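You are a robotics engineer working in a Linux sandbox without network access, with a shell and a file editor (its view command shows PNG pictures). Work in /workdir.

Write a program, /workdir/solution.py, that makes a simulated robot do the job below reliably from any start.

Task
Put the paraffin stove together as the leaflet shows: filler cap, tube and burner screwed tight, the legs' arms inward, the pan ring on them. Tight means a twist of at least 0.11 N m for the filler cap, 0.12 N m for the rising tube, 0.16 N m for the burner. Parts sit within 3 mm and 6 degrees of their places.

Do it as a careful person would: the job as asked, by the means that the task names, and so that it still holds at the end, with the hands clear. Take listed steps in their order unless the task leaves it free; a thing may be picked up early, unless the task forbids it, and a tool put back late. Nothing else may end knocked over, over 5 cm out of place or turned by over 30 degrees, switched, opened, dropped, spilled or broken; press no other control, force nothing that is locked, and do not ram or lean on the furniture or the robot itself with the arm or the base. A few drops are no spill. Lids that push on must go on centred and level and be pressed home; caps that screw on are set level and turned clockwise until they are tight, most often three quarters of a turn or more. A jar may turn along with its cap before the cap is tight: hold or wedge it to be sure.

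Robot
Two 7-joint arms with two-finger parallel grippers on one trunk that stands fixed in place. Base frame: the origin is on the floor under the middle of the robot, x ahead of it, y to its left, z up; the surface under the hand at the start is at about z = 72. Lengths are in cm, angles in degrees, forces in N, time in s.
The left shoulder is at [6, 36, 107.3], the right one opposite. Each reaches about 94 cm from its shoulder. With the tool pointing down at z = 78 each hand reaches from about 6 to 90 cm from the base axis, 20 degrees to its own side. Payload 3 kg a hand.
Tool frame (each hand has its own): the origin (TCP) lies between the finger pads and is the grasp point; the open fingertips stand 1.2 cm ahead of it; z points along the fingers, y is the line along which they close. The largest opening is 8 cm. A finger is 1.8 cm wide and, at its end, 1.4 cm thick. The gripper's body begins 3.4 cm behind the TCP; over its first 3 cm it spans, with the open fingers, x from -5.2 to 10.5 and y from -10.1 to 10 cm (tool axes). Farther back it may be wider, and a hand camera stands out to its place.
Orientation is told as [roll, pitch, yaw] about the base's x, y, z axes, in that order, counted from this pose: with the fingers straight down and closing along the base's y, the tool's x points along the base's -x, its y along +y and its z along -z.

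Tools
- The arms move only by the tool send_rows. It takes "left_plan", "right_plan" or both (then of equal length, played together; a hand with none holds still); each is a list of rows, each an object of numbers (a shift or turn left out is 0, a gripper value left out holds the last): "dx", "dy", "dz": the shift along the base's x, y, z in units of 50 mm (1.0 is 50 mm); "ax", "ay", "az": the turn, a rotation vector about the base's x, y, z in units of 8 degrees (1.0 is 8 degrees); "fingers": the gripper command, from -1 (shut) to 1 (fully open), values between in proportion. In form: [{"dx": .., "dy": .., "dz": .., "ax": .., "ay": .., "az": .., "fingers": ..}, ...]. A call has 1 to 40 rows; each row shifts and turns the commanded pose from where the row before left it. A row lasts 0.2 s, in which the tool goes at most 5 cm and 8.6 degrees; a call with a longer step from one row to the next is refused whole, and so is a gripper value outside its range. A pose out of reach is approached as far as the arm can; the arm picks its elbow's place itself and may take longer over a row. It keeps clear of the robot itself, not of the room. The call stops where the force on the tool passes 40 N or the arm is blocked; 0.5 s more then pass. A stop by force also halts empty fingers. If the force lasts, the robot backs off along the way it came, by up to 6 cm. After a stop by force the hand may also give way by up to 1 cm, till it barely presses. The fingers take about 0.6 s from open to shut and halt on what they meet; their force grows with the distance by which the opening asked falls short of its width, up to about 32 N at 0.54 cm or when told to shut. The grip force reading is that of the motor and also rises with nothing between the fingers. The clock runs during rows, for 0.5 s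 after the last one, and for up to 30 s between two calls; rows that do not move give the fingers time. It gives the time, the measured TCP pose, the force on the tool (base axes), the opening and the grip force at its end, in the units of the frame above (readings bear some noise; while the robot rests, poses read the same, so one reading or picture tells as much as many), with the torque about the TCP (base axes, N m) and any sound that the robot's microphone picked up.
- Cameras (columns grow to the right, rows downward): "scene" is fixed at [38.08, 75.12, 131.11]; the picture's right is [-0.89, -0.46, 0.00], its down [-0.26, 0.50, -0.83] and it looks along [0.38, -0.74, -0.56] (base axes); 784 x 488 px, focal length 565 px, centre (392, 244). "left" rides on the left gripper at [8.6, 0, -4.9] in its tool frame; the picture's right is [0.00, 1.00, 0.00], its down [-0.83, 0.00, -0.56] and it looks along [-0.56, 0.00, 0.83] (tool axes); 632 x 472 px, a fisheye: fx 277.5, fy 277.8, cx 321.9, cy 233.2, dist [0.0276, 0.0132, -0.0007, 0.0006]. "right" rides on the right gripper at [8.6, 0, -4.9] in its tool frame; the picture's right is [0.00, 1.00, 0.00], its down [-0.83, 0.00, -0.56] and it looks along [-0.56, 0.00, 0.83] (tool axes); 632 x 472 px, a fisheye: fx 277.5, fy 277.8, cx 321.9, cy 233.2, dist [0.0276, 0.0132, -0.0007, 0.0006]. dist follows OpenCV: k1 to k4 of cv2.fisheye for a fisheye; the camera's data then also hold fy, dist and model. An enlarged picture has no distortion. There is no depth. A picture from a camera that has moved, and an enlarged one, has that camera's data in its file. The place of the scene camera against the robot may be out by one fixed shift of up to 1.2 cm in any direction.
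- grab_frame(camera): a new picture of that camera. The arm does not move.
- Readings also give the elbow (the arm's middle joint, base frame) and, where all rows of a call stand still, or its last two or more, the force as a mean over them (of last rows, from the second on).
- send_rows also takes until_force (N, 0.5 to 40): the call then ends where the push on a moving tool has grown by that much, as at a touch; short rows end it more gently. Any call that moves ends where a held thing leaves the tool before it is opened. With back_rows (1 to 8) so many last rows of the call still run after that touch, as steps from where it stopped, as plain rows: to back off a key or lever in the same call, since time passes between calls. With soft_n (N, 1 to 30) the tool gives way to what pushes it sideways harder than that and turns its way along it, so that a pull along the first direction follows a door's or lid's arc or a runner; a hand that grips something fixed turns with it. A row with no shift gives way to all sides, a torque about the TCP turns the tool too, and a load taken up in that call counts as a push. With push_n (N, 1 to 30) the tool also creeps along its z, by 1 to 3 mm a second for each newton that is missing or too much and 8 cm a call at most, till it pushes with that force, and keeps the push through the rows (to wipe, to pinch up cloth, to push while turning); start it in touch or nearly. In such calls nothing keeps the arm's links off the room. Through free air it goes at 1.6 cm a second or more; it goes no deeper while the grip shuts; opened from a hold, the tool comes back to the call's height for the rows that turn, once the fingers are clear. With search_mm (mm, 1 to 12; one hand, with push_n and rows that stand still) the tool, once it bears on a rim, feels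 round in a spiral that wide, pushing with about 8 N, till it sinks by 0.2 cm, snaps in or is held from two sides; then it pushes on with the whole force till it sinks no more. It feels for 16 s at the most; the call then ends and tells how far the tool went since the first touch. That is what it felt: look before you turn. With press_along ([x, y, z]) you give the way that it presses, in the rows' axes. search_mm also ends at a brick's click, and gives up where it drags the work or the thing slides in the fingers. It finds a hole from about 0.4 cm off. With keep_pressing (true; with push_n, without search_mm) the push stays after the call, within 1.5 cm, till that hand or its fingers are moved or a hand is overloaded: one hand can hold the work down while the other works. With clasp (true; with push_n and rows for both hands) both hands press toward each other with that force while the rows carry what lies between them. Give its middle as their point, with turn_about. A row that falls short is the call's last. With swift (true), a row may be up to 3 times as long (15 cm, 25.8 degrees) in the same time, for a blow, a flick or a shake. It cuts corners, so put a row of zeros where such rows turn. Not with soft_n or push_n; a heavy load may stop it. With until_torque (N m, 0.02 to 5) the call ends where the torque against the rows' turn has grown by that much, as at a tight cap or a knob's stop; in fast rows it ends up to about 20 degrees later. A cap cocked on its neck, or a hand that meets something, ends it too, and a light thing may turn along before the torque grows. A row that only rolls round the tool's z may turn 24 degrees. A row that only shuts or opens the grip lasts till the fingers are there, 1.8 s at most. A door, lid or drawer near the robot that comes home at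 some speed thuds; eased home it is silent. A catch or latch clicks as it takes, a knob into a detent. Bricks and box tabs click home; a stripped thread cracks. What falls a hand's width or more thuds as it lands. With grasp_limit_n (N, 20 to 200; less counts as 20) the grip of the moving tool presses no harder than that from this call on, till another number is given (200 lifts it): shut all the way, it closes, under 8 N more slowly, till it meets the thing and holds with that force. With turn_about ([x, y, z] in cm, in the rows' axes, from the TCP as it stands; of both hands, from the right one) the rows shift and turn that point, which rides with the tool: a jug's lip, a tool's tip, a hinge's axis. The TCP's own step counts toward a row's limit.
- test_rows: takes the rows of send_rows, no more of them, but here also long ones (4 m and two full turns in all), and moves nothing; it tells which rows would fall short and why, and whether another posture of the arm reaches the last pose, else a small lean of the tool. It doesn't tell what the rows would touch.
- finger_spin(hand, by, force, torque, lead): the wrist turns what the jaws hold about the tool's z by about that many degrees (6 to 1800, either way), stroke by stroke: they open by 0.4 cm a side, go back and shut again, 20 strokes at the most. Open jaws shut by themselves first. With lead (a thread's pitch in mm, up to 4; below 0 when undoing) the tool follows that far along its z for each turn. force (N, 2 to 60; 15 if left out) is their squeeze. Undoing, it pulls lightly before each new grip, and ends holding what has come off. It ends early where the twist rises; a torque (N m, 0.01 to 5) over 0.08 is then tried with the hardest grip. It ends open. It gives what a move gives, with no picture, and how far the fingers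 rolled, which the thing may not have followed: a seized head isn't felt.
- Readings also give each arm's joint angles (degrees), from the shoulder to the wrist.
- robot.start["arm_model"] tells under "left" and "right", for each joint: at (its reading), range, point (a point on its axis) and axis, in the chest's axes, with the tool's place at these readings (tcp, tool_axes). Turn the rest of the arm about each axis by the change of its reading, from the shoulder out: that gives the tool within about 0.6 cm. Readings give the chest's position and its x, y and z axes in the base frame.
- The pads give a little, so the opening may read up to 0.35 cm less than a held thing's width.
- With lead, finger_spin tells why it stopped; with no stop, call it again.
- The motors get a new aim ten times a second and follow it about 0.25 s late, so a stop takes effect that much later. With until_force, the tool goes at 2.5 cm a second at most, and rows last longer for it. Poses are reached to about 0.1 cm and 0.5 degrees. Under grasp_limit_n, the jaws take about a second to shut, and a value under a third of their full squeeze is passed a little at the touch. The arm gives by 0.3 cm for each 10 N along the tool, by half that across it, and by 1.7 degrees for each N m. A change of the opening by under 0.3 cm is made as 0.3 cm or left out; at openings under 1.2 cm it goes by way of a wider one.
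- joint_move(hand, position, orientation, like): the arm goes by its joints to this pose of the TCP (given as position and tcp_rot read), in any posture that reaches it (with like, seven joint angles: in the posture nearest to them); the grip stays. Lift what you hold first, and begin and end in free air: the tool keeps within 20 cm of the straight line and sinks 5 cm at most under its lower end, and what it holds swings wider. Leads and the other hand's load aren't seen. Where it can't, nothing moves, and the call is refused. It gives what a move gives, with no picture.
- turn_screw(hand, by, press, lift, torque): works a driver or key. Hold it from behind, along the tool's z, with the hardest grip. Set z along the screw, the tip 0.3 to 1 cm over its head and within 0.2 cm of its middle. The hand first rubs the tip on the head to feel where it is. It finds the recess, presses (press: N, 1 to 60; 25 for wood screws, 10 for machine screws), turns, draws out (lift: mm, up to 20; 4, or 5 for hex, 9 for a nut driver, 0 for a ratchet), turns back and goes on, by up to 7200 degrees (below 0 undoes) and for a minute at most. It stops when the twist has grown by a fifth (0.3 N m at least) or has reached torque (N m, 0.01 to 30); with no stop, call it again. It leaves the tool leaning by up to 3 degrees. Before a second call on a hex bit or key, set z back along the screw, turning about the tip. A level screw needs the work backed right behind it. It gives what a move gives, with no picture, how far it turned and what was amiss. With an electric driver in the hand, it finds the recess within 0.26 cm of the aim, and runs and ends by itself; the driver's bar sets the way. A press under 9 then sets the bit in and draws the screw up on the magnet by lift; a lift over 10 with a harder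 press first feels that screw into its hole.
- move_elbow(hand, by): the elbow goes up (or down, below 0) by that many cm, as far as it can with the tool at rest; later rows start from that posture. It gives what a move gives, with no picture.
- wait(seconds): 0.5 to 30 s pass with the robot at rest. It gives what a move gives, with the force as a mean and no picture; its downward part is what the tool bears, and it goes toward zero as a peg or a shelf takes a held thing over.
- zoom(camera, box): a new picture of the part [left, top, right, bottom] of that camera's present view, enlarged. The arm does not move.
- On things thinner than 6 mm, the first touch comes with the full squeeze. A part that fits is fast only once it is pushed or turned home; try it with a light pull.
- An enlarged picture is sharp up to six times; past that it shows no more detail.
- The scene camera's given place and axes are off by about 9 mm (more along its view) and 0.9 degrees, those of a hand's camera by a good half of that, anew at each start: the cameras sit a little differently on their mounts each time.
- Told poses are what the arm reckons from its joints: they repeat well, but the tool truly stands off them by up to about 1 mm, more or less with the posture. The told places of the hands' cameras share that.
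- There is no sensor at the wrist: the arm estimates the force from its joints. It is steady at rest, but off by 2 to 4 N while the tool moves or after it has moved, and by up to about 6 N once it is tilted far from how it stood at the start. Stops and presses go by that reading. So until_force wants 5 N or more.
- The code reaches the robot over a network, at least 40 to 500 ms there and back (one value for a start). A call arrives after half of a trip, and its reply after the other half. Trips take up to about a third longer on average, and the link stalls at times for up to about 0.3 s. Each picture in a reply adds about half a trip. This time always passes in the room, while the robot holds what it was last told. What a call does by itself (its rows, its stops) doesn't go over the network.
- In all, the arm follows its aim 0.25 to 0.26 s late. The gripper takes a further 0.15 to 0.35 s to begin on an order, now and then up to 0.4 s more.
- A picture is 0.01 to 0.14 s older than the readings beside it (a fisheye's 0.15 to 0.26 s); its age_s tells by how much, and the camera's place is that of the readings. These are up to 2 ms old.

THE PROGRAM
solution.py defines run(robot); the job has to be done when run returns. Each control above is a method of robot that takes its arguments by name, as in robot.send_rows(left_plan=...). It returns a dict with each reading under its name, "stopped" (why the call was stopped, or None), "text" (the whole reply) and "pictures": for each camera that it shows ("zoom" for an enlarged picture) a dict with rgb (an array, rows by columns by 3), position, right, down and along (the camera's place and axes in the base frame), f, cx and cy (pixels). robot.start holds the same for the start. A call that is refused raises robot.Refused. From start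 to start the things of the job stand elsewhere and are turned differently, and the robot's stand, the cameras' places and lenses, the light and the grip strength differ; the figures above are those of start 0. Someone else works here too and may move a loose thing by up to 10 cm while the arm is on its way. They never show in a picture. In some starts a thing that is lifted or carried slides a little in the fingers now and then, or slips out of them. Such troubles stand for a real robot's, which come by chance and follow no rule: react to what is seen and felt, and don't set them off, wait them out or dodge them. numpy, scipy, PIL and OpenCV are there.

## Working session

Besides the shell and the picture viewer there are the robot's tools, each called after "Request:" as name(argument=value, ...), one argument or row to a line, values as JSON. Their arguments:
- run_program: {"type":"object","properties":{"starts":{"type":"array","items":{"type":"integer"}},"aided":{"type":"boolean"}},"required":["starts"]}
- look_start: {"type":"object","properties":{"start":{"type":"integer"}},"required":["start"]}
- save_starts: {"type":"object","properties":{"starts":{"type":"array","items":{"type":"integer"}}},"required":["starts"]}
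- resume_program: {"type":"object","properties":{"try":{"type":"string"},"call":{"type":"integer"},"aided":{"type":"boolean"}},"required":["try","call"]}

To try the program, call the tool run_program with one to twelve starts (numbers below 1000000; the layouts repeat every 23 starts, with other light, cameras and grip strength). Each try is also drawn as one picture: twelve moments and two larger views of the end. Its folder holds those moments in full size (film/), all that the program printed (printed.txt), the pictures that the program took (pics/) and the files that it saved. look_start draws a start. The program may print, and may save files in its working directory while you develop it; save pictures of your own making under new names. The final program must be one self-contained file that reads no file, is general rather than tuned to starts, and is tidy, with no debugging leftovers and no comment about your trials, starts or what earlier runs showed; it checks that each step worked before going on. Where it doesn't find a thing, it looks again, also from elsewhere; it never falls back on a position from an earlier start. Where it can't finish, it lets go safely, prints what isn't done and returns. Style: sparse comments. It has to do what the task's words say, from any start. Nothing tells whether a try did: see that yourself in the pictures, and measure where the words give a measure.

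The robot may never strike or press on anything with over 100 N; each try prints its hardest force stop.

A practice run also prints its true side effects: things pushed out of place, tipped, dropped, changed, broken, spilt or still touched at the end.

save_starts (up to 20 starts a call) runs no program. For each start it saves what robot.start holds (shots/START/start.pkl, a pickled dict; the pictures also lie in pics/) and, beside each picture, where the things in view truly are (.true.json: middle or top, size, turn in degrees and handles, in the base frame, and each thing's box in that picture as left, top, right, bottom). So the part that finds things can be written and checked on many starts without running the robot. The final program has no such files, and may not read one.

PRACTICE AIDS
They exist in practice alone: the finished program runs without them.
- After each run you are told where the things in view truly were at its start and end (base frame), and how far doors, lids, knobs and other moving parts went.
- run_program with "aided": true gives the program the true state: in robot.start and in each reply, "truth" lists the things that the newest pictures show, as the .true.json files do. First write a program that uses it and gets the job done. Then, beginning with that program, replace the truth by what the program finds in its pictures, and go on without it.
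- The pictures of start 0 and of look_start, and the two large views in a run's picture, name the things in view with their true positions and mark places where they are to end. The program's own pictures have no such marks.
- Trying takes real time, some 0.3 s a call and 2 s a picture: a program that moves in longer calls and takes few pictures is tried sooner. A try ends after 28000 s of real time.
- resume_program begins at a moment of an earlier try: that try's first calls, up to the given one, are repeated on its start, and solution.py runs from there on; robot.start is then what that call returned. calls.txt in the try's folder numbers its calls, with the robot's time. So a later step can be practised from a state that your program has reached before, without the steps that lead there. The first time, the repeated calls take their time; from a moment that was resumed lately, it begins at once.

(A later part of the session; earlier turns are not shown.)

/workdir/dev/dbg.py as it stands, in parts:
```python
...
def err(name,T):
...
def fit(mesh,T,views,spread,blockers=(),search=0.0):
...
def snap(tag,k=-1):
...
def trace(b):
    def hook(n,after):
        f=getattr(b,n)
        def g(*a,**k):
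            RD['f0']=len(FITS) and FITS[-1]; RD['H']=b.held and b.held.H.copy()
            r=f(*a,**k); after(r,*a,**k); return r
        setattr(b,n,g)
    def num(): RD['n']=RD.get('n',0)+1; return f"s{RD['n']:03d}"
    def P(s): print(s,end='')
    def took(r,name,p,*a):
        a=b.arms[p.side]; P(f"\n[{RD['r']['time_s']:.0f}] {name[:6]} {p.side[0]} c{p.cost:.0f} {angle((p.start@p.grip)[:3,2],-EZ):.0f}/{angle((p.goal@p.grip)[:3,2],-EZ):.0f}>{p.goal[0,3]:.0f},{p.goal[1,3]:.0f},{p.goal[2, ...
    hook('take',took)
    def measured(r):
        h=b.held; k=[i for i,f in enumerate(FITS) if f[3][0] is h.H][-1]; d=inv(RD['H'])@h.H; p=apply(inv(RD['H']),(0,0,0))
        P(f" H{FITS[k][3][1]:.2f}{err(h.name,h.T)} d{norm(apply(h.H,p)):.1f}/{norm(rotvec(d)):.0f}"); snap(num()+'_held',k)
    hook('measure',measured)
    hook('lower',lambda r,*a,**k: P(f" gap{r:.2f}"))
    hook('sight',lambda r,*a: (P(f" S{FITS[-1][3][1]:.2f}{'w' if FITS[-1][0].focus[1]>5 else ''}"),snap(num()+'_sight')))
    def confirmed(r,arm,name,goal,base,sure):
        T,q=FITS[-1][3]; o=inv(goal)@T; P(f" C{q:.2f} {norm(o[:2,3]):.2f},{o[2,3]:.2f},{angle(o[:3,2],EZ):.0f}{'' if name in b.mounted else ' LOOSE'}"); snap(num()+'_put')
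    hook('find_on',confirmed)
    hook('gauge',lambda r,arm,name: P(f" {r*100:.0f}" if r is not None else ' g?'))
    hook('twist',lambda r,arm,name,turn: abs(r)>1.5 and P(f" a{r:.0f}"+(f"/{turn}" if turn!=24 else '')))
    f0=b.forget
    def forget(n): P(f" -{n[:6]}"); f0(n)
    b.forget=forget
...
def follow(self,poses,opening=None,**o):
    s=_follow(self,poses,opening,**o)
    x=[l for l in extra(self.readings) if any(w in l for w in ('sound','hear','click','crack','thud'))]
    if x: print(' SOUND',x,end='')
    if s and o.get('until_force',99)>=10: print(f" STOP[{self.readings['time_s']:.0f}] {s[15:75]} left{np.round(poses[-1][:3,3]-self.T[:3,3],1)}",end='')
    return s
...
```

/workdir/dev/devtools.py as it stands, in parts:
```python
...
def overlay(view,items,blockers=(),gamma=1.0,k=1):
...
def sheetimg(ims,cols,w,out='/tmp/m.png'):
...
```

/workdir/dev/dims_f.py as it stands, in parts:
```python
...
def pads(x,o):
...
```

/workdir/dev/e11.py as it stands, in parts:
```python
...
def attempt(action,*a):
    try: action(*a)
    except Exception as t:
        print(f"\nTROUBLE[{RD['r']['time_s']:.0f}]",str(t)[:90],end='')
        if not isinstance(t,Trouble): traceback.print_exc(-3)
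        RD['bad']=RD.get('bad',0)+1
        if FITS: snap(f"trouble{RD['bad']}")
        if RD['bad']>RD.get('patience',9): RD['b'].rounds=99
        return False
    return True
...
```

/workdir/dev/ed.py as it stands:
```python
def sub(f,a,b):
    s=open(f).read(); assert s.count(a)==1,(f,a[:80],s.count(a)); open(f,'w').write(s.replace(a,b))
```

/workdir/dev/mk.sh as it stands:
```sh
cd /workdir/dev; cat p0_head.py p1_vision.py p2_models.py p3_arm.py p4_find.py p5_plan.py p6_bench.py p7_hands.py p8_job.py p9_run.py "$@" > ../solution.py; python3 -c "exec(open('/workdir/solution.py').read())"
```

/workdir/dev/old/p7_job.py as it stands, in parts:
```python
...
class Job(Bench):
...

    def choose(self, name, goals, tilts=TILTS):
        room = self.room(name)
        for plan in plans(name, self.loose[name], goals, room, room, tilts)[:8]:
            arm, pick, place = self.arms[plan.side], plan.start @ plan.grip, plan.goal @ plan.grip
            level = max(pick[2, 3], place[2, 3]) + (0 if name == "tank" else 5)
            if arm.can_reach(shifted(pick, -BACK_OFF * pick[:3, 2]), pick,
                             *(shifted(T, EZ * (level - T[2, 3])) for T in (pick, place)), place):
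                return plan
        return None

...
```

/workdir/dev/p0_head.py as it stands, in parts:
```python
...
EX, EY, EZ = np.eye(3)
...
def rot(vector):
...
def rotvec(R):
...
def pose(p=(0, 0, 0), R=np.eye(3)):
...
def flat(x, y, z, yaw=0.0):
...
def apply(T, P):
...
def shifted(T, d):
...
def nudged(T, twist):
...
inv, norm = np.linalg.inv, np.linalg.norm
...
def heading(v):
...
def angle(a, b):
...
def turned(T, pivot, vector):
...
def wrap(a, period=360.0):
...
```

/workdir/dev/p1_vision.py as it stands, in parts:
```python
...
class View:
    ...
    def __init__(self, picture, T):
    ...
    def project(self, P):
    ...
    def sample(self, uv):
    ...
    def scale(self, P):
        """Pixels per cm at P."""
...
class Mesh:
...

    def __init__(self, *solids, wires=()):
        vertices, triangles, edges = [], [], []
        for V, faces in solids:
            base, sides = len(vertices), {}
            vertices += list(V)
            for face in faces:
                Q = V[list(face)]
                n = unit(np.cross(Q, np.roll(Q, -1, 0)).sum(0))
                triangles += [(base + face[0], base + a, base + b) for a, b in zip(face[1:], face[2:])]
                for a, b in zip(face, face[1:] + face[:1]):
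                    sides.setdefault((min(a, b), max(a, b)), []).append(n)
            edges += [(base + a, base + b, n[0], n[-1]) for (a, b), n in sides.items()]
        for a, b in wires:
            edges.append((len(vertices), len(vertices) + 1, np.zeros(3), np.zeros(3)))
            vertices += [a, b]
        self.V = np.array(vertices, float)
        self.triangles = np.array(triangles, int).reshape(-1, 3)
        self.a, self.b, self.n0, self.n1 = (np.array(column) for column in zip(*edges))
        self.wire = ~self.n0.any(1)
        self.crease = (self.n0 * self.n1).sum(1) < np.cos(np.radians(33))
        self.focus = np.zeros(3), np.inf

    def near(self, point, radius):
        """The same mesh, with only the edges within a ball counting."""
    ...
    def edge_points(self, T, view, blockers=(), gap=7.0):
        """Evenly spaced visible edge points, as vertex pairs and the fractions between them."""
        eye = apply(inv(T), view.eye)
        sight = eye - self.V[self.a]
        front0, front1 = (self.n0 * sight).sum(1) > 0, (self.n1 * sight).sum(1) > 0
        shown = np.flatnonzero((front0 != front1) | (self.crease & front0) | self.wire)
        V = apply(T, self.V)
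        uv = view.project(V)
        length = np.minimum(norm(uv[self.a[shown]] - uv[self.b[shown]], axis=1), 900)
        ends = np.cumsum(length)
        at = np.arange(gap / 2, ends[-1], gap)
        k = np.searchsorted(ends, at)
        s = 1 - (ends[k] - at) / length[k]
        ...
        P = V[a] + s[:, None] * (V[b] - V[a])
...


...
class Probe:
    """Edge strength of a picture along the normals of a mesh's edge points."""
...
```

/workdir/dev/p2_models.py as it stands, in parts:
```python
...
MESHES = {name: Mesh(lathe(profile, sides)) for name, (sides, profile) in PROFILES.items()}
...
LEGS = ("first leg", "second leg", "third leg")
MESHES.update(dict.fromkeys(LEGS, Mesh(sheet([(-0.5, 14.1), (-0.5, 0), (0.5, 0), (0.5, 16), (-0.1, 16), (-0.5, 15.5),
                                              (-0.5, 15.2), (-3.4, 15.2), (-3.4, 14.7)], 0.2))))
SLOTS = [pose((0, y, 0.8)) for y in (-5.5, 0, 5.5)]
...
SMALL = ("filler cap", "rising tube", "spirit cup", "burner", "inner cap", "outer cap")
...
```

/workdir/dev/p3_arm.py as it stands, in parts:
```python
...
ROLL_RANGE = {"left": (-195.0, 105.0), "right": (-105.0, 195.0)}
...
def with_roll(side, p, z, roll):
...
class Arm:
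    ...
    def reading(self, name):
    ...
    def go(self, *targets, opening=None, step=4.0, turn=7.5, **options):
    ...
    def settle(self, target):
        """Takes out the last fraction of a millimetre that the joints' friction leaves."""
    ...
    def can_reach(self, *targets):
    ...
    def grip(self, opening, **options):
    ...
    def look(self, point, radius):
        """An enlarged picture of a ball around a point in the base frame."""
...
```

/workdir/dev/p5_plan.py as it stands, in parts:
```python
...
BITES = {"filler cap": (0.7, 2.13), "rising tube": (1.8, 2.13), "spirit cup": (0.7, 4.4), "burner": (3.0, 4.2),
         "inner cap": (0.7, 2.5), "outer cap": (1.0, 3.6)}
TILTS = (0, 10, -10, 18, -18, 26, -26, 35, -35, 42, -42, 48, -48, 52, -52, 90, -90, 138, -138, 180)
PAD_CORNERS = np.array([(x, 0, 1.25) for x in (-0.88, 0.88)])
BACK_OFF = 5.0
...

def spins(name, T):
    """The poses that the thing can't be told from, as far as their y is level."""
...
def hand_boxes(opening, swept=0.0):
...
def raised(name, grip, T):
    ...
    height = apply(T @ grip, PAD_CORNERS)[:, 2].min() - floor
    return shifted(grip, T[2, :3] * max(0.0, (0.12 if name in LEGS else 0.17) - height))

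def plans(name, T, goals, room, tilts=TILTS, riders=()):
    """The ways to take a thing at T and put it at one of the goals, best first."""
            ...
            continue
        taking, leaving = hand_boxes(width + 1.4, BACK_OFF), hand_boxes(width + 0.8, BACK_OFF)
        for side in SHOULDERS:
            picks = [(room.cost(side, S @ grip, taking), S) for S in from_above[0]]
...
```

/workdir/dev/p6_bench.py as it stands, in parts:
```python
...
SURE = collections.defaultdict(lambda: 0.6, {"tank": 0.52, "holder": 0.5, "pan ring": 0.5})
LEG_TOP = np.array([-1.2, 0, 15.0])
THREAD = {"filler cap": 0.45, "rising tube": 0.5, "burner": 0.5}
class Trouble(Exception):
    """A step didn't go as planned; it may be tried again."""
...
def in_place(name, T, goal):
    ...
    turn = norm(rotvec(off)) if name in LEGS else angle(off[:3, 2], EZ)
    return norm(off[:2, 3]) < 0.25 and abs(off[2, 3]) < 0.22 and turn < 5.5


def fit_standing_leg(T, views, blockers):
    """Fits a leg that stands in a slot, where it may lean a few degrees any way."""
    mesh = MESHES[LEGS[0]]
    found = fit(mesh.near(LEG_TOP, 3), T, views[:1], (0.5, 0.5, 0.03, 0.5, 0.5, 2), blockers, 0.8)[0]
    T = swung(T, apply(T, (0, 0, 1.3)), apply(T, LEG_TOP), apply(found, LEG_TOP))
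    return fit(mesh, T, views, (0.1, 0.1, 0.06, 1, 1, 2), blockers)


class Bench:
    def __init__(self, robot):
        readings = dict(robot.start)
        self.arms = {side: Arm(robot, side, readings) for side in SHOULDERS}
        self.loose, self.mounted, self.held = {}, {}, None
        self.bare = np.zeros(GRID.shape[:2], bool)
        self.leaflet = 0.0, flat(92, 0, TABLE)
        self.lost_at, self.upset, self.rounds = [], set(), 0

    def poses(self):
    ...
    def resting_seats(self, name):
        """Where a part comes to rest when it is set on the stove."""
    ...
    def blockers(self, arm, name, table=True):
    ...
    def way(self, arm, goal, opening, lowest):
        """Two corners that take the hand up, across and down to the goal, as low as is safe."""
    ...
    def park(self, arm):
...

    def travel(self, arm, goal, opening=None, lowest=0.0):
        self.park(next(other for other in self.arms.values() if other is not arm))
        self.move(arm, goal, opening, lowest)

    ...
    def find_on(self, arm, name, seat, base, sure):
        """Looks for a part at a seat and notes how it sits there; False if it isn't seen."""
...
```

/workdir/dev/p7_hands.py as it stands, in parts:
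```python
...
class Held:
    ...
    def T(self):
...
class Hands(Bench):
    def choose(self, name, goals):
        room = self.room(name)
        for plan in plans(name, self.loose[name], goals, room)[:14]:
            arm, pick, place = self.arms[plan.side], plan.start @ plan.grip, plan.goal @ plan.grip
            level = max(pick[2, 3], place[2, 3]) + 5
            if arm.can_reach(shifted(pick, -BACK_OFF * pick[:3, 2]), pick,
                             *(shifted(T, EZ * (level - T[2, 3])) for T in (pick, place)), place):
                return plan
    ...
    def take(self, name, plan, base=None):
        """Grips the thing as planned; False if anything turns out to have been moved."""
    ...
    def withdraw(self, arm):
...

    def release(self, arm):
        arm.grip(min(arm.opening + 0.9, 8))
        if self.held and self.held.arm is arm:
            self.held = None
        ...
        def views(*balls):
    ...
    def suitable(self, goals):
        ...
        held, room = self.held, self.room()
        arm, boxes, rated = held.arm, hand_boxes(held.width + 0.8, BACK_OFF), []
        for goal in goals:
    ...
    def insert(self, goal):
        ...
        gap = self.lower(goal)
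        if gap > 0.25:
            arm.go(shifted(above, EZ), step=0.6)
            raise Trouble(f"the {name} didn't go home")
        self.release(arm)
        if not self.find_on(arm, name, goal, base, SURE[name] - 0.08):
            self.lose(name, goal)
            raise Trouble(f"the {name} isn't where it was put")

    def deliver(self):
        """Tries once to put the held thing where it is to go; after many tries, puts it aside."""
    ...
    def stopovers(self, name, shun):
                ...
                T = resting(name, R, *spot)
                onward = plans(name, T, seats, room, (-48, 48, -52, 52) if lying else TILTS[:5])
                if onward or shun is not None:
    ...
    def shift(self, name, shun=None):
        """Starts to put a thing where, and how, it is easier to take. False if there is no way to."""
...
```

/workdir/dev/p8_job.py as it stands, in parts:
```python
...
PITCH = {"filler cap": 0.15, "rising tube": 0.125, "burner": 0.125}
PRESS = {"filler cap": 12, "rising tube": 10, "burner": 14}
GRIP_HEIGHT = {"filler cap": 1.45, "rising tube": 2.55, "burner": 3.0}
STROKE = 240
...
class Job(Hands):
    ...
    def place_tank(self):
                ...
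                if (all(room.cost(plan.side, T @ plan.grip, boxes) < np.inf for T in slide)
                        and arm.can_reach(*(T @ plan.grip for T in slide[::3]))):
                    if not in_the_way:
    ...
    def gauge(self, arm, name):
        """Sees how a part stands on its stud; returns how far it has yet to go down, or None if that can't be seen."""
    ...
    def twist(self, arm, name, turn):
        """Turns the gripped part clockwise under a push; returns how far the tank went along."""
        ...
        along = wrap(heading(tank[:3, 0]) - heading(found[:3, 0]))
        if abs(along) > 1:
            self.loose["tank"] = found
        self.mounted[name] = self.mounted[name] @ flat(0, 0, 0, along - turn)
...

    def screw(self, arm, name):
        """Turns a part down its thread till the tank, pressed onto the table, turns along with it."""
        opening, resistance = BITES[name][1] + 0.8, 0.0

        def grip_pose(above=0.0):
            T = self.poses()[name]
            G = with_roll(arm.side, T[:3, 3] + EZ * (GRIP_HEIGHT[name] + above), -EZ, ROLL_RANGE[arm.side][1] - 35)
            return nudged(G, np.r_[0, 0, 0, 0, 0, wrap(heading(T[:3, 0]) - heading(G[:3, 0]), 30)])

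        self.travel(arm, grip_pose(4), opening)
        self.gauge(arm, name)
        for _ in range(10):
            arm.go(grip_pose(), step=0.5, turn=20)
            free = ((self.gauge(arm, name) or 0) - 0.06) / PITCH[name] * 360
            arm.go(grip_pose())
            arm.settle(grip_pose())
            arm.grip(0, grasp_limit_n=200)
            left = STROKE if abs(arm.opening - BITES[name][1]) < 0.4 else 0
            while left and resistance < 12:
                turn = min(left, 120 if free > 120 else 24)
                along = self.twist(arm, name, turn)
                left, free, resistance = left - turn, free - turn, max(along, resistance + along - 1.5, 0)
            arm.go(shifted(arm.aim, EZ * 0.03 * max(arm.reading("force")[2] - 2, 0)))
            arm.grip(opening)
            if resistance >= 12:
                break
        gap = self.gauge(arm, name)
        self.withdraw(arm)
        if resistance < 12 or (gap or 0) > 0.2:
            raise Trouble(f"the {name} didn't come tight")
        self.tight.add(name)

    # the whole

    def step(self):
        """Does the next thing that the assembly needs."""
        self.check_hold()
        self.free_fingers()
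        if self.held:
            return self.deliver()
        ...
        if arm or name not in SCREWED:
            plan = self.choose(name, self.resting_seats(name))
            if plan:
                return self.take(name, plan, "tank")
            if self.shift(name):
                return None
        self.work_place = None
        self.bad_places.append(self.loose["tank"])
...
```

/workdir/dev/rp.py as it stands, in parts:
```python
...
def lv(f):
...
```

```bash
cd /workdir/dev; python3 - <<'EOF'
exec(open('ed.py').read())
sub('p1_vision.py','''        self.focus = np.zeros(3), np.inf
''','''        self.focus = np.zeros(3), np.inf
        self.weight = np.where(norm(self.V[self.a] - self.V[self.b], axis=1) < 0.55, short_edges, 1.0)
''')
sub('p1_vision.py','def __init__(self, *solids, wires=()):','def __init__(self, *solids, wires=(), short_edges=1.0):')
sub('p1_vision.py','axis=1), 900)','axis=1), 900) * self.weight[shown]')
sub('p2_models.py','(-3.4, 14.7)], 0.2))))','(-3.4, 14.7)], 0.2), short_edges=3.0)))')
EOF
cat > /tmp/legs.py <<'EOF'
exec(open('/workdir/dev/rp.py').read())
fs=sorted(f[:-6] for f in glob.glob('../runs/02[1-9]*/s*_put_1.pkl')+glob.glob('../runs/019*/s*_put_1.pkl')); m=MESHES[LEGS[0]]; base=m.weight>1
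ims=[]
for f in fs:
    vs=[lv(f),lv(f+'_1')]; T=vs[0].items[0][1]; bl=vs[0].picture['blockers']; o=[]
    for w in (1,3,6):
        m.weight=np.where(base,w,1.); r=[]
        for dx in (0,.15,-.15):
            G=flat(*T[:3,3],heading(T[:3,0]))@pose((dx,0,0)); F,q=fit_standing_leg(G,vs,bl); r.append((q,apply(inv(G),apply(F,LEG_TOP))[0]+1.2+dx,F))
        o.append(' '.join(f"{q*100:.0f}/{x*10:.0f}" for q,x,_ in r))
        if w==3 and r[0][0]<.8: ims+=[overlay(v,[(m,r[0][2])],bl) for v in vs]
    print(f[8:-4],' | '.join(o))
if ims: sheetimg(ims,4,450)
EOF
python3 /tmp/legs.py
```

```text
019_start7/s019 67/-6 87/-2 68/-6 | 48/-6 87/-2 62/-3 | 88/-2 87/-2 48/-3
019_start7/s024 96/-0 95/0 95/-1 | 95/-0 96/0 94/-1 | 95/-0 95/0 94/-1
019_start7/s027 97/0 96/0 97/0 | 97/0 97/0 97/0 | 97/0 97/0 97/0
021_start0/s021 92/1 93/1 92/0 | 90/1 91/1 90/1 | 89/1 89/1 88/1
022_start0/s003 94/-2 94/-2 94/-2 | 91/-2 91/-2 91/-2 | 89/-2 89/-2 89/-2
022_start0/s006 30/2 91/4 31/-1 | 89/3 90/4 88/4 | 88/2 89/2 87/2
023_start1/s021 83/-2 82/-2 74/-4 | 78/-0 60/1 65/-4 | 77/-1 54/1 56/-5
023_start1/s026 67/-3 58/3 61/-1 | 56/-0 53/3 68/-3 | 69/-3 68/-3 53/-1
023_start1/s029 92/-0 92/-0 90/0 | 90/1 91/-0 88/1 | 88/1 90/-0 88/1
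023_start2/s021 89/2 93/-2 97/-3 | 97/-2 84/-1 96/-3 | 37/-1 86/-1 96/-3
023_start2/s024 96/0 96/0 89/5 | 96/0 96/0 96/-0 | 95/0 96/0 95/-0
023_start2/s027 33/8 33/8 32/4 | 35/8 37/8 35/4 | 37/2 36/1 37/4
023_start2/s030 91/-2 91/-2 89/-1 | 84/-1 84/-1 84/-1 | 82/-1 81/-1 82/-1
023_start3/s023 85/-0 85/0 86/-0 | 87/-0 87/0 87/-0 | 88/-0 88/0 88/-0
023_start3/s026 28/3 26/2 95/3 | 29/3 30/1 33/3 | 35/2 36/1 35/1
023_start3/s029 96/-6 96/-6 96/-7 | 97/-6 97/-6 96/-7 | 97/-7 97/-6 97/-7
023_start3/s032 62/2 63/2 60/0 | 51/1 52/1 51/-1 | 45/0 51/2 50/2
```

```bash
cd /workdir/dev; python3 - <<'EOF'
exec(open('ed.py').read())
s=open('p6_bench.py').read(); a=s.index('def fit_standing_leg('); b=s.index('class Bench')
s=s[:a]+'''def fit_standing_leg(T, views, blockers):
    """Fits a leg that stands in a slot, where it may lean a few degrees any way."""
    mesh, pivot, ticks = MESHES[LEGS[0]], apply(T, (0, 0, 1.3)), np.arange(-4.5, 4.6, 0.25)
    leans = np.array(list(itertools.product(ticks, ticks, [0]))) @ T[:3, :3].T
    probe = Probe(mesh.near(LEG_TOP, 5), T, views[0], 0, blockers)
    if len(probe.P) < 12:
        return T, 0.0
    uv, width = views[0].project(pivot + (probe.P - pivot) @ rot(-leans)), max(1.0, 0.04 * views[0].scale(apply(T, LEG_TOP)))
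    step = norm(views[0].sample(uv + width * probe.normal) - views[0].sample(uv - width * probe.normal), axis=-1)
    match = (step ** 2 / (step ** 2 + 150)).mean(1).reshape(len(ticks), -1)
    peaks = np.flatnonzero(match == ndimage.maximum_filter(match, 3))
    return max((fit(mesh, turned(T, pivot, leans[k]), views, (0.1, 0.1, 0.06, 1, 1, 2), blockers)
                for k in sorted(peaks, key=lambda k: -match.flat[k])[:5]), key=second)


'''+s[b:]
open('p6_bench.py','w').write(s)
EOF
time python3 /tmp/legs.py
```

```text
019_start7/s019 87/-2 87/-2 87/-2 | 88/-2 87/-2 88/-2 | 88/-2 87/-2 88/-2
019_start7/s024 96/-0 95/0 95/-1 | 95/-0 96/0 94/-1 | 95/-0 95/0 94/-1
019_start7/s027 97/0 96/0 97/0 | 97/0 97/0 97/0 | 97/0 97/0 97/0
021_start0/s021 92/1 93/1 92/0 | 90/1 91/1 90/1 | 89/1 89/1 88/1
022_start0/s003 94/-2 94/-2 94/-2 | 91/-2 91/-2 91/-2 | 89/-2 89/-2 90/-2
022_start0/s006 92/4 90/5 90/4 | 91/4 91/3 90/4 | 91/4 91/3 90/3
023_start1/s021 83/-2 82/-2 83/-2 | 78/-1 81/-2 78/-1 | 77/-1 76/-0 77/-1
023_start1/s026 67/-3 67/-3 67/-3 | 68/-3 67/-3 68/-3 | 69/-3 69/-3 69/-3
023_start1/s029 92/-1 91/-1 91/-1 | 91/-1 92/-2 90/-1 | 90/-3 90/-1 90/-3
023_start2/s021 97/-2 93/-2 97/-3 | 97/-2 84/-1 96/-3 | 96/-2 86/-1 96/-3
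023_start2/s024 97/0 97/0 96/-0 | 96/0 96/0 96/-0 | 95/0 96/0 95/-0
023_start2/s027 85/9 84/9 85/9 | 82/10 83/3 83/9 | 82/2 84/3 82/2
023_start2/s030 91/-2 91/-2 89/-1 | 85/-1 84/-1 84/-1 | 82/-1 82/-1 82/-1
023_start3/s023 86/-0 85/0 86/-0 | 87/-0 87/0 87/-0 | 88/-0 88/0 88/-0
023_start3/s026 96/3 96/2 96/0 | 96/-1 96/-1 96/-0 | 96/-0 96/-1 96/0
023_start3/s029 96/-7 96/-6 96/-6 | 96/-6 97/-7 96/-7 | 97/-7 97/-6 97/-7
023_start3/s032 62/2 63/2 62/2 | 55/2 56/2 51/0 | 51/2 51/2 58/-3
real	0m49.321s
user	1m37.140s
sys	0m0.701s
```

```bash
cd /workdir/dev; python3 - <<'EOF'
exec(open('ed.py').read())
sub('p6_bench.py','''    mesh, pivot, ticks = MESHES[LEGS[0]], apply(T, (0, 0, 1.3)), np.arange(-4.5, 4.6, 0.25)
    leans = np.array(list(itertools.product(ticks, ticks, [0]))) @ T[:3, :3].T
''','''    mesh, pivot, ticks = MESHES[LEGS[0]], apply(T, (0, 0, 1.3)), np.arange(-4.5, 4.6, 0.25)
    leans = np.array(list(itertools.product(ticks, ticks[6:-6], [0]))) @ T[:3, :3].T
''')
sub('p6_bench.py','turn < 5.5','turn < 6')
sub('p6_bench.py','''    def travel(self, arm, goal, opening=None, lowest=0.0):
        self.park(next(other for other in self.arms.values() if other is not arm))
''','''    def make_room(self, arm):
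        self.park(next(other for other in self.arms.values() if other is not arm))

    def reaches(self, arm, *targets):
        self.make_room(arm)
        return arm.can_reach(*targets)

    def travel(self, arm, goal, opening=None, lowest=0.0):
        self.make_room(arm)
''')
sub('p7_hands.py','''    def choose(self, name, goals):
        room = self.room(name)
        for plan in plans(name, self.loose[name], goals, room)[:14]:
''','''    def choose(self, name, goals, tilts=TILTS):
        for plan in plans(name, self.loose[name], goals, self.room(name), tilts)[:14]:
''')
sub('p7_hands.py','''            if arm.can_reach(shifted(pick, -BACK_OFF * pick[:3, 2]), pick,
                             *(shifted''','''            if self.reaches(arm, shifted(pick, -BACK_OFF * pick[:3, 2]), pick,
                            *(shifted''')
sub('p8_job.py','and arm.can_reach(*(T @','and self.reaches(arm, *(T @')
sub('p7_hands.py','if lying else TILTS[:5])','if lying else STEEP)')
sub('p5_plan.py','PAD_CORNERS =','STEEP = TILTS[:3]\nPAD_CORNERS =')
sub('p5_plan.py','(0.12 if name in LEGS else 0.17)','(0.17 if name in SMALL else 0.12)')
sub('p5_plan.py','''        taking, leaving = hand_boxes(width + 1.4, BACK_OFF), hand_boxes(width + 0.8, BACK_OFF)
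''','''        taking, leaving = hand_boxes(width + 1.4, BACK_OFF), hand_boxes(width + let_go(name), BACK_OFF)
''')
sub('p5_plan.py','''def spins(name, T):''','''def let_go(name):
    """How far the fingers open to release a thing. The thin legs sink into the pads and have to be peeled off."""
    return 2.4 if name in LEGS else 0.9


def spins(name, T):''')
sub('p7_hands.py','hand_boxes(held.width + 0.8, BACK_OFF)','hand_boxes(held.width + let_go(held.name), BACK_OFF)')
sub('p7_hands.py','''    def release(self, arm):
        arm.grip(min(arm.opening + 0.9, 8))
''','''    def release(self, arm, name=None):
        arm.grip(min(arm.opening + let_go(name), 8))
''')
sub('p7_hands.py','''        if gap > 0.25:
            arm.go(shifted(above, EZ), step=0.6)
            raise Trouble(f"the {name} didn't go home")
        self.release(arm)
        if not self.find_on(arm, name, goal, base, SURE[name] - 0.08):
''','''        if gap > (0.7 if name in LEGS else 0.25):
            arm.go(shifted(above, EZ), step=0.6)
            raise Trouble(f"the {name} didn't go home")
        self.release(arm, name)
        if name in LEGS and self.clings(held):
            arm.grip(0)
            self.held = held
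            raise Trouble(f"the {name} clung to a finger")
        if not self.find_on(arm, name, goal, base, SURE[name] - 0.05):
''')
sub('p7_hands.py','''    def deliver(self):''','''    def clings(self, held):
        """Whether a thing that was let go still hangs on one of the pads."""
        arm = held.arm
        mesh, view = MESHES[held.name].near(inv(held.H)[:3, 3], 6), arm.look(arm.T[:3, 3], 4.5)
        across = arm.T[:3, 1] * (arm.opening - held.width) / 2
        return any(fit(mesh, shifted(held.T, side * across), [view], (0.2, 0.2, 0.2, 3, 3, 3), [arm.blockers()], 0.3)[1] > 0.68
                   for side in (1, -1))

    def deliver(self):''')
sub('p8_job.py','''            plan = self.choose(name, self.resting_seats(name))
            if plan:
                return self.take(name, plan, "tank")
            if self.shift(name):
                return None
''','''            plan = self.choose(name, self.resting_seats(name), STEEP if name == "pan ring" else TILTS)
            if plan:
                return self.take(name, plan, "tank")
            if self.shift(name):
                return None
''')
sub('p8_job.py','PRESS = {"filler cap": 12, "rising tube": 10, "burner": 14}','PRESS = {"filler cap": 9, "rising tube": 10, "burner": 13}')
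s=open('p8_job.py').read(); a=s.index('    def screw('); b=s.index('    # the whole')
s=s[:a]+'''    def screw(self, arm, name):
        """Turns a part down its thread till the tank, pressed onto the table, turns along or the hardest grip slips."""
        opening, resistance, slips, turn_left = BITES[name][1] + 0.8, 0.0, 0, (THREAD[name] / PITCH[name] + 3) * 360

        def grip_pose(above=0.0):
            T = self.poses()[name]
            G = with_roll(arm.side, T[:3, 3] + EZ * (GRIP_HEIGHT[name] + above), -EZ, ROLL_RANGE[arm.side][1] - 35)
            return nudged(G, np.r_[0, 0, 0, 0, 0, wrap(heading(T[:3, 0]) - heading(G[:3, 0]), 30)])

        def resists():
            return resistance >= 12 or slips >= 3 or turn_left <= 0

        self.travel(arm, grip_pose(4), opening)
        self.gauge(arm, name)
        for _ in range(16):
            arm.go(grip_pose(), step=0.5, turn=20)
            free = ((self.gauge(arm, name) or 0) - 0.08) / PITCH[name] * 360
            arm.go(grip_pose())
            arm.settle(grip_pose())
            arm.grip(0, grasp_limit_n=200)
            stroke = STROKE if abs(arm.opening - BITES[name][1]) < 0.4 else 0
            while stroke and not resists():
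                turn = min(stroke, 120 if free > 120 and resistance < 2 else 24)
                along = self.twist(arm, name, turn)
                stroke, free, turn_left = stroke - turn, free - turn, turn_left - turn
                resistance = max(along, resistance + along - 1.5, 0)
                if abs(apply(inv(arm.T), self.poses()[name][:3, 3])[0]) > 0.4:
                    stroke, slips = 0, slips + (free < 480)
            arm.go(shifted(arm.aim, EZ * 0.03 * max(arm.reading("force")[2] - 2, 0)))
            arm.grip(opening)
            if resists():
                break
        gap = self.gauge(arm, name)
        self.withdraw(arm)
        if not resists() or (gap or 0) > 0.2:
            raise Trouble(f"the {name} didn't come tight")
        self.tight.add(name)

'''+s[b:]
open('p8_job.py','w').write(s)
sub('p8_job.py','''        if abs(along) > 1:
''','''        if abs(along) > 1 or norm((found - tank)[:2, 3]) > 0.15:
''')
sub('dbg.py','''abs(r)>1.5 and P(f" a{r:.0f}"+(f"/{turn}" if turn!=24 else '')))''','''(abs(r)>1.5 and P(f" a{r:.0f}"+(f"/{turn}" if turn!=24 else '')), abs(x:=apply(inv(arm.T),b.poses()[name][:3,3])[0])>.3 and P(f"x{x*10:.0f}")))
    hook('clings',lambda r,h: (P(f" k{max(f[3][1] for f in FITS[-2:]):.1f}") if max(f[3][1] for f in FITS[-2:])>.45 else 0))''')
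sub('dbg.py','''T,q=FITS[-1][3]; o=inv(goal)@T; P(f" C{q:.2f} {norm(o[:2,3]):.2f},{o[2,3]:.2f},{angle(o[:3,2],EZ):.0f}{'' if name in b.mounted else ' LOOSE'}"); snap(num()+'_put')''',
'''k=max(range(-5,0),key=lambda k:FITS[k][3][1] if FITS[k][1] is FITS[-1][1] else 0); T,q=FITS[k][3]; o=inv(goal)@T
        if r or sure<.7: P(f" C{q*100:.0f}"+(f" {norm(o[:2,3]):.2f},{o[2,3]:.2f},{angle(o[:3,2],EZ):.0f}" if norm(o[:3,3])>.17 or angle(o[:3,2],EZ)>3.5 else '')+('' if name in b.mounted else ' LOOSE')); snap(num()+'_put',k)''')
sub('dbg.py','''(f" L{FITS[-1][3][1]:.2f}" if r else ' False')''','''(f" L{max(f[3][1] for f in FITS[-5:] if f[1] is FITS[-1][1])*100:.0f}"+(f" F{a.reading('grasp_force'):.0f}" if name=='filler cap' else '') if r else ' False')''')
sub('dbg.py','''P(f" H{FITS[k][3][1]:.2f}{err(h.name,h.T)} d{norm(apply(h.H,p)):.1f}/{norm(rotvec(d)):.0f}")''','''P(f" H{FITS[k][3][1]*100:.0f}"+(e if any(c in (e:=err(h.name,h.T)) for c in '23456789') else '')+(f" d{norm(apply(h.H,p)):.1f}/{norm(rotvec(d)):.0f}" if norm(apply(h.H,p))>.25 or norm(rotvec(d))>2.5 else ''))''')
sub('dbg.py','''P(f" S{FITS[-1][3][1]:.2f}{''','''P(f" S{FITS[-1][3][1]*100:.0f}{''')
sub('dbg.py','''lambda r,*a,**k: P(f" gap{r:.2f}"))''','''lambda r,*a,**k: abs(r)>.1 and P(f" gap{r:.2f}"))''')
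sub('dbg.py','''if s and o.get('until_force',99)>=10: print(f" STOP[{self.readings['time_s']:.0f}] {s[15:75]}''','''if s and o.get('until_force',99)>=10: print(f" STOP[{self.readings['time_s']:.0f}] {s.split(': ',1)[-1][:26]}''')
sub('e11.py','str(t)[:90]',"str(t).split(': ',1)[-1][:50]")
EOF
sh mk.sh dbg.py e11.py
```

```text
(no output)
```

Request:
run_program(
  starts=[4,5,6,8],
  aided=true,
)

```text
start 4: the program ran to its end; ended at 1158 s after 710 calls; force stops 0; side effects: ps leg is still touched; picture: runs/024_start4/film.png
truly, at the start (base frame, cm): stove tank middle [80.7, 6.8, 76.0], turned -88.0 degrees; stove leg middle [75.3, -6.1, 80.8], turned -83.0 degrees; stove leg middle [80.8, -5.4, 80.8], turned -83.0 degrees; stove leg middle [86.2, -4.8, 80.8], turned -83.0 degrees; pan ring middle [79.4, -20.3, 72.4], turned 94.0 degrees; spirit cup middle [87.0, 45.2, 72.6], turned 107.0 degrees; inner burner cap middle [79.9, 18.5, 72.6], turned 93.0 degrees; outer burner cap middle [74.6, 43.5, 72.9], turned 57.0 degrees; filler cap middle [68.6, 26.3, 72.7], turned -149.0 degrees; rising tube middle [74.0, 19.9, 73.1], turned -129.0 degrees; burner middle [78.8, 32.0, 74.0], turned 104.0 degrees; leg holder middle [81.2, -6.8, 73.8], turned -83.0 degrees
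truly, at the end (base frame, cm): stove tank middle [63.9, 4.3, 76.0], turned -170.0 degrees; stove leg middle [65.1, -0.2, 82.0], turned -81.0 degrees; stove leg middle [41.5, -43.6, 97.3], turned -180.0 degrees; stove leg middle [86.2, -4.8, 80.8], turned -83.0 degrees; pan ring middle [79.4, -20.3, 72.4], turned 94.0 degrees; spirit cup middle [64.4, 5.3, 83.0], turned 44.0 degrees; outer burner cap middle [64.5, 5.2, 86.8], turned 10.0 degrees; filler cap middle [63.7, 9.5, 79.9], turned 101.0 degrees; rising tube middle [64.4, 5.2, 81.4], turned 14.0 degrees; burner middle [64.4, 5.2, 84.7], turned 105.0 degrees; sheave middle [66.5, -56.5, 72.8], turned -90.0 degrees

[64] tank l c0 0/0>68,7,72 L78
[100] filler l c0 0/0>64,7,80 L90 F42 STOP[103] the held thing left the to left[-0.  -0.1  0. ]
TROUBLE[103] the held thing left the tool; the commanded pose i
TROUBLE[103] the filler cap slipped out of the fingers
[130] filler l c0 0/0>64,7,80 L90 F42 S84 H92 C94 47 44 38 26 16 3 a4 a18 1 -rising
[290] rising l c1 0/0>73,26,73 False
[317] rising l c1 0/0>73,26,73 L69 STOP[321] the held thing left the to left[-0.1 -0.  -0.4]
TROUBLE[321] the held thing left the tool; the commanded pose i
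TROUBLE[321] the rising tube slipped out of the fingers
[352] rising l c5 40/52>68,5,80 L88 S83 H86 C87 48 52 42 34 22 13 8 a2 -2 a12 a11 -2
[591] spirit l c2 18/18>68,5,82 L92 S72 H95 C91
[636] burner l c0 0/0>68,5,83 L83 S78 H83 C84 45 49 44 37 27 19 15 1 a19 5
[841] inner  l c3 0/0>69,5,86 L82 S76 H89 C92
[881] outer  l c2 0/0>69,5,86 L94 S81 H76 C88
[930] third  r c0 2/0>72,-1,74 L78 S80 H85 k0.5 C90
[979] second r c2 2/0>62,5,74 L77 -tank
TROUBLE[988] the tank isn't where it was S82 H87 k0.9
TROUBLE[1039] the second leg clung to a finger -tank
TROUBLE[1041] the tank isn't where it was S77 H86 k0.7
TROUBLE[1087] the second leg clung to a finger -tank
TROUBLE[1089] the tank isn't where it was S83 H87e(1,1,2)y-1 k0.9
TROUBLE[1133] the second leg clung to a finger
TROUBLE[1133] there is no place for the second legNot done: first leg, second leg, pan ring
TRUE leg(-1,-2,0)t2 leg(385,-310,153)t1 leg(81,197,-12)t2 pan(-104,278,-172)t0

start 5: the program ran to its end; ended at 1236 s after 802 calls; force stops 0; side effects: ps leg is still touched; picture: runs/024_start5/film.png
truly, at the start (base frame, cm): stove tank middle [80.6, 9.8, 76.0], turned 14.0 degrees; stove leg middle [70.4, -3.3, 80.8], turned -120.0 degrees; stove leg middle [75.2, -6.0, 80.8], turned -120.0 degrees; stove leg middle [79.9, -8.8, 80.8], turned -120.0 degrees; pan ring middle [78.9, -24.2, 72.4], turned 47.0 degrees; spirit cup middle [87.3, 45.1, 72.6], turned 43.0 degrees; inner burner cap middle [85.8, 26.6, 72.6], turned -109.0 degrees; outer burner cap middle [80.3, 23.3, 72.9], turned 107.0 degrees; filler cap middle [81.2, 32.5, 72.7], turned -110.0 degrees; rising tube middle [65.4, 16.4, 73.1], turned 75.0 degrees; burner middle [75.6, 49.2, 74.0], turned -2.0 degrees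; leg holder middle [74.6, -7.4, 73.8], turned -120.0 degrees
truly, at the end (base frame, cm): stove tank middle [71.5, 13.0, 76.0], turned -71.0 degrees; stove leg middle [69.5, 8.0, 82.0], turned -101.0 degrees; stove leg middle [41.5, -43.6, 97.2], turned -180.0 degrees; stove leg middle [78.6, -8.0, 80.7], turned -120.0 degrees; pan ring middle [78.9, -24.2, 72.4], turned 47.0 degrees; spirit cup middle [70.5, 13.4, 83.0], turned -16.0 degrees; inner burner cap middle [70.6, 13.3, 86.6], turned -126.0 degrees; outer burner cap middle [70.5, 13.3, 86.8], turned 150.0 degrees; filler cap middle [66.5, 11.9, 79.9], turned 166.0 degrees; rising tube middle [70.5, 13.3, 81.4], turned 57.0 degrees; burner middle [70.5, 13.3, 84.7], turned -92.0 degrees; sheave middle [66.5, -56.5, 72.8], turned -90.0 degrees

[64] rising l c4 38/38>67,33,73 L76 H73
[101] tank l c1 0/0>68,16,72 L83
[138] filler l c0 0/0>69,12,80 L90 F39 S72 H89 C83 44 45 37 21 13 8 a4 a9 a23 0
[323] rising l c3 38/52>71,16,80 L84 S77 H85 C85 48 47 42 30 22 14 8 -2 a8 a5 a5 -0
[558] tank l c0 0/0>68,11,72 L77
[589] spirit l c2 18/18>68,11,82 L89 S75 H89 C91
[634] burner l c0 0/0>68,11,83 L85 S75 H81 C81 45 45 41 33 22 15 13 a2 -0 a11 a15 -2
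[845] inner  l c3 18/18>68,11,86 L85 S79 H89 C86
[885] outer  l c3 0/0>69,11,86 L89 S75 H72 C87
[928] third  r c0 2/0>67,4,74 L77 S79 H87 C95 0.18,0.13,2
[971] second r c1 2/0>63,15,74 L82 S79 H81e(0,1,2)y1 k0.9
TROUBLE[1002] the second leg clung to a finger S74w H83 k0.9
TROUBLE[1025] the second leg clung to a finger S77w H86 k0.9
TROUBLE[1048] the second leg clung to a finger S75w H85 k0.9
TROUBLE[1072] the second leg clung to a finger -tank
TROUBLE[1074] the tank isn't where it was S79 H81 k0.8
TROUBLE[1122] the second leg clung to a finger S77 H82 k0.7
TROUBLE[1145] the second leg clung to a finger S79 H83 k0.8
TROUBLE[1169] the second leg clung to a finger S80 H83 k0.8
TROUBLE[1193] the second leg clung to a finger S54w H84 gap2.88
TROUBLE[1211] the second leg didn't go home
TROUBLE[1211] there is no place for the second legNot done: first leg, second leg, pan ring
TRUE leg(-2,0,0)t2 leg(558,-176,152)t1 leg(138,120,-13)t4 pan(382,-43,-172)t0

start 6: the program ran to its end; ended at 1076 s after 764 calls; force stops 0; side effects: ps leg is still touched; picture: runs/024_start6/film.png
truly, at the start (base frame, cm): stove tank middle [80.0, 4.8, 76.0], turned 46.0 degrees; stove leg middle [62.3, -18.0, 80.8], turned -84.0 degrees; stove leg middle [67.8, -17.4, 80.8], turned -84.0 degrees; stove leg middle [73.3, -16.8, 80.8], turned -84.0 degrees; pan ring middle [69.4, -32.1, 72.4], turned 108.0 degrees; spirit cup middle [60.4, 8.9, 72.6], turned -60.0 degrees; inner burner cap middle [66.2, 16.4, 72.6], turned -44.0 degrees; outer burner cap middle [82.5, 20.0, 72.9], turned 15.0 degrees; filler cap middle [60.4, -3.1, 72.7], turned 155.0 degrees; rising tube middle [62.7, 32.4, 73.1], turned 40.0 degrees; burner middle [67.9, 22.6, 74.0], turned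 -35.0 degrees; leg holder middle [68.2, -18.8, 73.8], turned -84.0 degrees
truly, at the end (base frame, cm): stove tank middle [71.4, 2.2, 76.0], turned -26.0 degrees; stove leg middle [65.1, 1.3, 82.0], turned -176.0 degrees; stove leg middle [42.0, -36.2, 97.3], turned 180.0 degrees; stove leg middle [72.2, -15.8, 80.7], turned -86.0 degrees; pan ring middle [69.4, -32.1, 72.4], turned 108.0 degrees; spirit cup middle [70.4, 1.7, 83.0], turned -76.0 degrees; inner burner cap middle [70.5, 1.7, 86.6], turned -59.0 degrees; outer burner cap middle [70.4, 1.7, 86.8], turned -1.0 degrees; filler cap middle [68.6, -2.2, 79.9], turned 102.0 degrees; rising tube middle [70.5, 1.7, 81.4], turned 126.0 degrees; burner middle [70.5, 1.7, 84.7], turned -87.0 degrees

[54] tank l c0 0/0>69,2,72 L81
[93] filler r c2 18/18>71,-2,80 L93 F37 S73 H89 C89 46 43 36 22 15 7 a3 a2 a9 a5x6 -1
[262] rising l c3 38/52>70,3,80 L77 S78 H75 C75 48 49 46 33 33 19 4 7 a8 a8 -2
[462] spirit l c1 10/10>71,2,82 L87 S76 H86 C91
[502] burner l c0 0/0>71,2,83 L85 S80 H82 C84 42 46 39 34 24 12 8 -1 a2 a13 -3
[710] inner  l c2 0/0>71,2,86 L83 S76 H88 C86
[749] outer  l c2 10/10>71,2,86 L88 S76 H70 C84
[790] third  r c1 2/0>64,1,74 L86 S80 H84e(-1,0,2)y0 gap0.15 C87 0.18,0.07,3
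[835] second r c1 2/0>75,-4,74 L75 S76 H80e(2,-2,3)y0 d0.1/3 gap1.11
TROUBLE[857] the second leg didn't go home S78 H80e(2,-2,2)y1 STOP[877] the force on the tool chan left[ 0.  0. -1.] gap0.85
TROUBLE[879] the second leg didn't go home S78 H82e(2,-3,3)y0 gap1.44
TROUBLE[898] the second leg didn't go home S79 H81e(3,-3,2)y0 gap0.68 k0.9
TROUBLE[922] the second leg clung to a finger -tank
TROUBLE[924] the tank isn't where it was -holder S77 H82e(2,-2,3)y-0 gap1.24
TROUBLE[968] the second leg didn't go home S77 H80e(1,-2,1)y0 gap0.88
TROUBLE[988] the second leg didn't go home S80 H79e(1,-4,3)y0 gap0.17 k0.7
TROUBLE[1014] the second leg clung to a finger S82 H79e(1,-4,3)y1 gap0.18 k0.7
TROUBLE[1038] the second leg clung to a finger S54w H77e(1,-5,3)y1 gap3.09
TROUBLE[1055] the second leg didn't go home
TROUBLE[1055] there is no place for the second legNot done: first leg, second leg, pan ring
TRUE leg(-2,0,0)t1 leg(254,358,153)t0 leg(99,-83,-13)t5 pan(139,-309,-172)t0

start 8: the program ran to its end; ended at 1095 s after 764 calls; force stops 0; side effects: ps leg is still touched; picture: runs/024_start8/film.png
truly, at the start (base frame, cm): stove tank middle [76.7, 5.7, 76.0], turned -112.0 degrees; stove leg middle [73.5, -8.1, 80.8], turned -89.0 degrees; stove leg middle [79.0, -7.9, 80.8], turned -89.0 degrees; stove leg middle [84.5, -7.8, 80.8], turned -89.0 degrees; pan ring middle [65.9, -24.6, 72.4], turned 57.0 degrees; spirit cup middle [61.6, -3.1, 72.6], turned -62.0 degrees; inner burner cap middle [78.5, 24.3, 72.6], turned -53.0 degrees; outer burner cap middle [62.0, 39.1, 72.9], turned -30.0 degrees; filler cap middle [78.8, 18.6, 72.7], turned 19.0 degrees; rising tube middle [81.8, 44.1, 73.1], turned -54.0 degrees; burner middle [61.6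, 16.1, 74.0], turned -98.0 degrees; leg holder middle [79.3, -9.4, 73.8], turned -89.0 degrees
truly, at the end (base frame, cm): stove tank middle [67.2, 5.4, 76.0], turned 176.0 degrees; stove leg middle [67.5, 0.8, 82.0], turned -94.0 degrees; stove leg middle [41.6, -43.7, 97.2], turned -180.0 degrees; stove leg middle [84.4, -7.7, 80.8], turned -89.0 degrees; pan ring middle [65.9, -24.6, 72.4], turned 57.0 degrees; spirit cup middle [67.9, 6.2, 83.0], turned -74.0 degrees; inner burner cap middle [68.0, 6.2, 86.6], turned -76.0 degrees; outer burner cap middle [68.0, 6.2, 86.8], turned -54.0 degrees; filler cap middle [68.3, 10.5, 79.9], turned 3.0 degrees; rising tube middle [67.9, 6.2, 81.4], turned -13.0 degrees; burner middle [67.9, 6.2, 84.7], turned -131.0 degrees; sheave middle [61.5, -61.5, 72.8], turned -90.0 degrees

[54] tank l c1 0/0>66,6,72 L78
[85] filler l c0 0/0>62,8,80 L87 F44 STOP[88] the held thing left the to left[ 0.  -0.1  0.1]
TROUBLE[88] the held thing left the tool; the commanded pose i
TROUBLE[88] the filler cap slipped out of the fingers
[117] filler l c2 0/0>70,24,73 L88 F44 H84
[156] filler l c3 38/52>62,8,80 L96 F44 S86 H80 C96 47 47 39 31 22 10 a12 1
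[309] rising l c1 1/0>79,48,73 L64 H62 gap0.11
[349] rising l c4 38/52>66,5,80 L84 S76 H82 C86 51 50 42 34 28 17 21 a2/120 2 a11 a12 -1
TROUBLE[499] there is no way to fit the spirit cup from here
[533] tank l c0 0/0>69,8,72 L76
[574] spirit r c2 18/18>69,8,82 L85 S77 H87 C86
[620] burner l c1 10/10>69,8,83 L84 S72 H81 C85 45 48 44 32 23 15 5 3 a6 a11 1
[811] inner  l c3 0/0>69,8,86 L84 S76 H95 gap0.62
TROUBLE[826] the inner cap didn't go home S76 H95 C90
[858] outer  l c2 0/0>69,8,86 L92 S75 H68 C88
[901] third  r c0 2/0>68,1,74 L91 S76 H91e(1,-2,0)y-0 d0.3/2 C96
[942] second r c1 2/0>64,12,74 L92 S79 H91 k0.9
TROUBLE[969] the second leg clung to a finger -tank
TROUBLE[970] the tank isn't where it was S75 H91 k0.7
TROUBLE[1018] the second leg clung to a finger -tank
TROUBLE[1019] the tank isn't where it was S77 H92 k0.7
TROUBLE[1054] the second leg clung to a finger -tank
TROUBLE[1055] the tank isn't where it was
TROUBLE[1069] there is no place for the second legNot done: first leg, second leg, pan ring
TRUE leg(-2,0,0)t2 leg(461,-227,153)t1 leg(71,174,-12)t2 pan(-2,309,-172)t0
```

```bash
cd /workdir/runs; for r in 024_start8 024_start5; do ls $r/*held_1.png $r/trouble*.png | tr '\n' ' '; done; cd 024_start8; awk '$2>925 && $2<972' calls.txt | awk '{printf "%s:%s:%s ",$1,$2,substr($4,1,4)}'; ls pics | grep png | tail -75 | tr '\n' ' '
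```

```text
024_start8/s024_held_1.png 024_start8/s027_held_1.png 024_start8/s029_held_1.png 024_start8/s031_held_1.png 024_start8/trouble1.png 024_start8/trouble10.png 024_start8/trouble11.png 024_start8/trouble2.png 024_start8/trouble3.png 024_start8/trouble4.png 024_start8/trouble5.png 024_start8/trouble6.png 024_start8/trouble7.png 024_start8/trouble8.png 024_start8/trouble9.png 024_start5/s021_held_1.png 024_start5/s024_held_1.png 024_start5/s026_held_1.png 024_start5/s028_held_1.png 024_start5/s030_held_1.png 024_start5/s032_held_1.png 024_start5/s034_held_1.png 024_start5/s036_held_1.png 024_start5/s038_held_1.png 024_start5/s040_held_1.png 024_start5/trouble1.png 024_start5/trouble10.png 024_start5/trouble10_1.png 024_start5/trouble11.png 024_start5/trouble11_1.png 024_start5/trouble2.png 024_start5/trouble3.png 024_start5/trouble4.png 024_start5/trouble5.png 024_start5/trouble6.png 024_start5/trouble7.png 024_start5/trouble8.png 024_start5/trouble9.png 653:925.9:send 654:929.0:send 655:929.1:zoom 656:933.3:send 657:934.2:send 658:934.2:zoom 659:934.4:zoom 660:936.3:send 661:938.3:send 662:939.1:send 663:939.9:send 664:940.7:send 665:941.9:send 666:943.7:send 667:943.9:test 668:945.7:send 669:950.9:send 670:951.0:zoom 671:951.5:zoom 672:951.8:zoom 673:954.1:send 674:954.9:send 675:955.7:send 676:956.5:send 677:963.1:send 678:966.1:send 679:967.5:send 680:967.6:zoom 681:968.9:send 682:969.4:test 683:970.4:send 684:970.5:zoom 685:970.7:zoom 572_left.png 574_left.png 576_left.png 578_left.png 580_left.png 582_left.png 584_left.png 586_left.png 588_left.png 592_zoom.png 593_zoom.png 601_left.png 603_left.png 606_zoom.png 607_zoom.png 612_zoom.png 615_zoom.png 626_zoom.png 627_zoom.png 638_zoom.png 639_zoom.png 644_zoom.png 648_zoom.png 651_zoom.png 662_zoom.png 663_zoom.png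 672_zoom.png 678_zoom.png 681_zoom.png 682_zoom.png 693_zoom.png 694_zoom.png 695_zoom.png 704_zoom.png 705_zoom.png 706_zoom.png 710_zoom.png 713_zoom.png 714_zoom.png 725_zoom.png 726_zoom.png 727_zoom.png 735_zoom.png 740_zoom.png 741_zoom.png 744_zoom.png 746_zoom.png 748_zoom.png 751_zoom.png 754_zoom.png 756_zoom.png 757_zoom.png 760_zoom.png 761_zoom.png 762_zoom.png 768_zoom.png 772_zoom.png 773_zoom.png 777_zoom.png 779_zoom.png 781_zoom.png 783_zoom.png 784_zoom.png 787_zoom.png 788_zoom.png 789_zoom.png 797_zoom.png 801_zoom.png 802_zoom.png 805_zoom.png 807_zoom.png 809_zoom.png 811_zoom.png 812_zoom.png 821_zoom.png 
```

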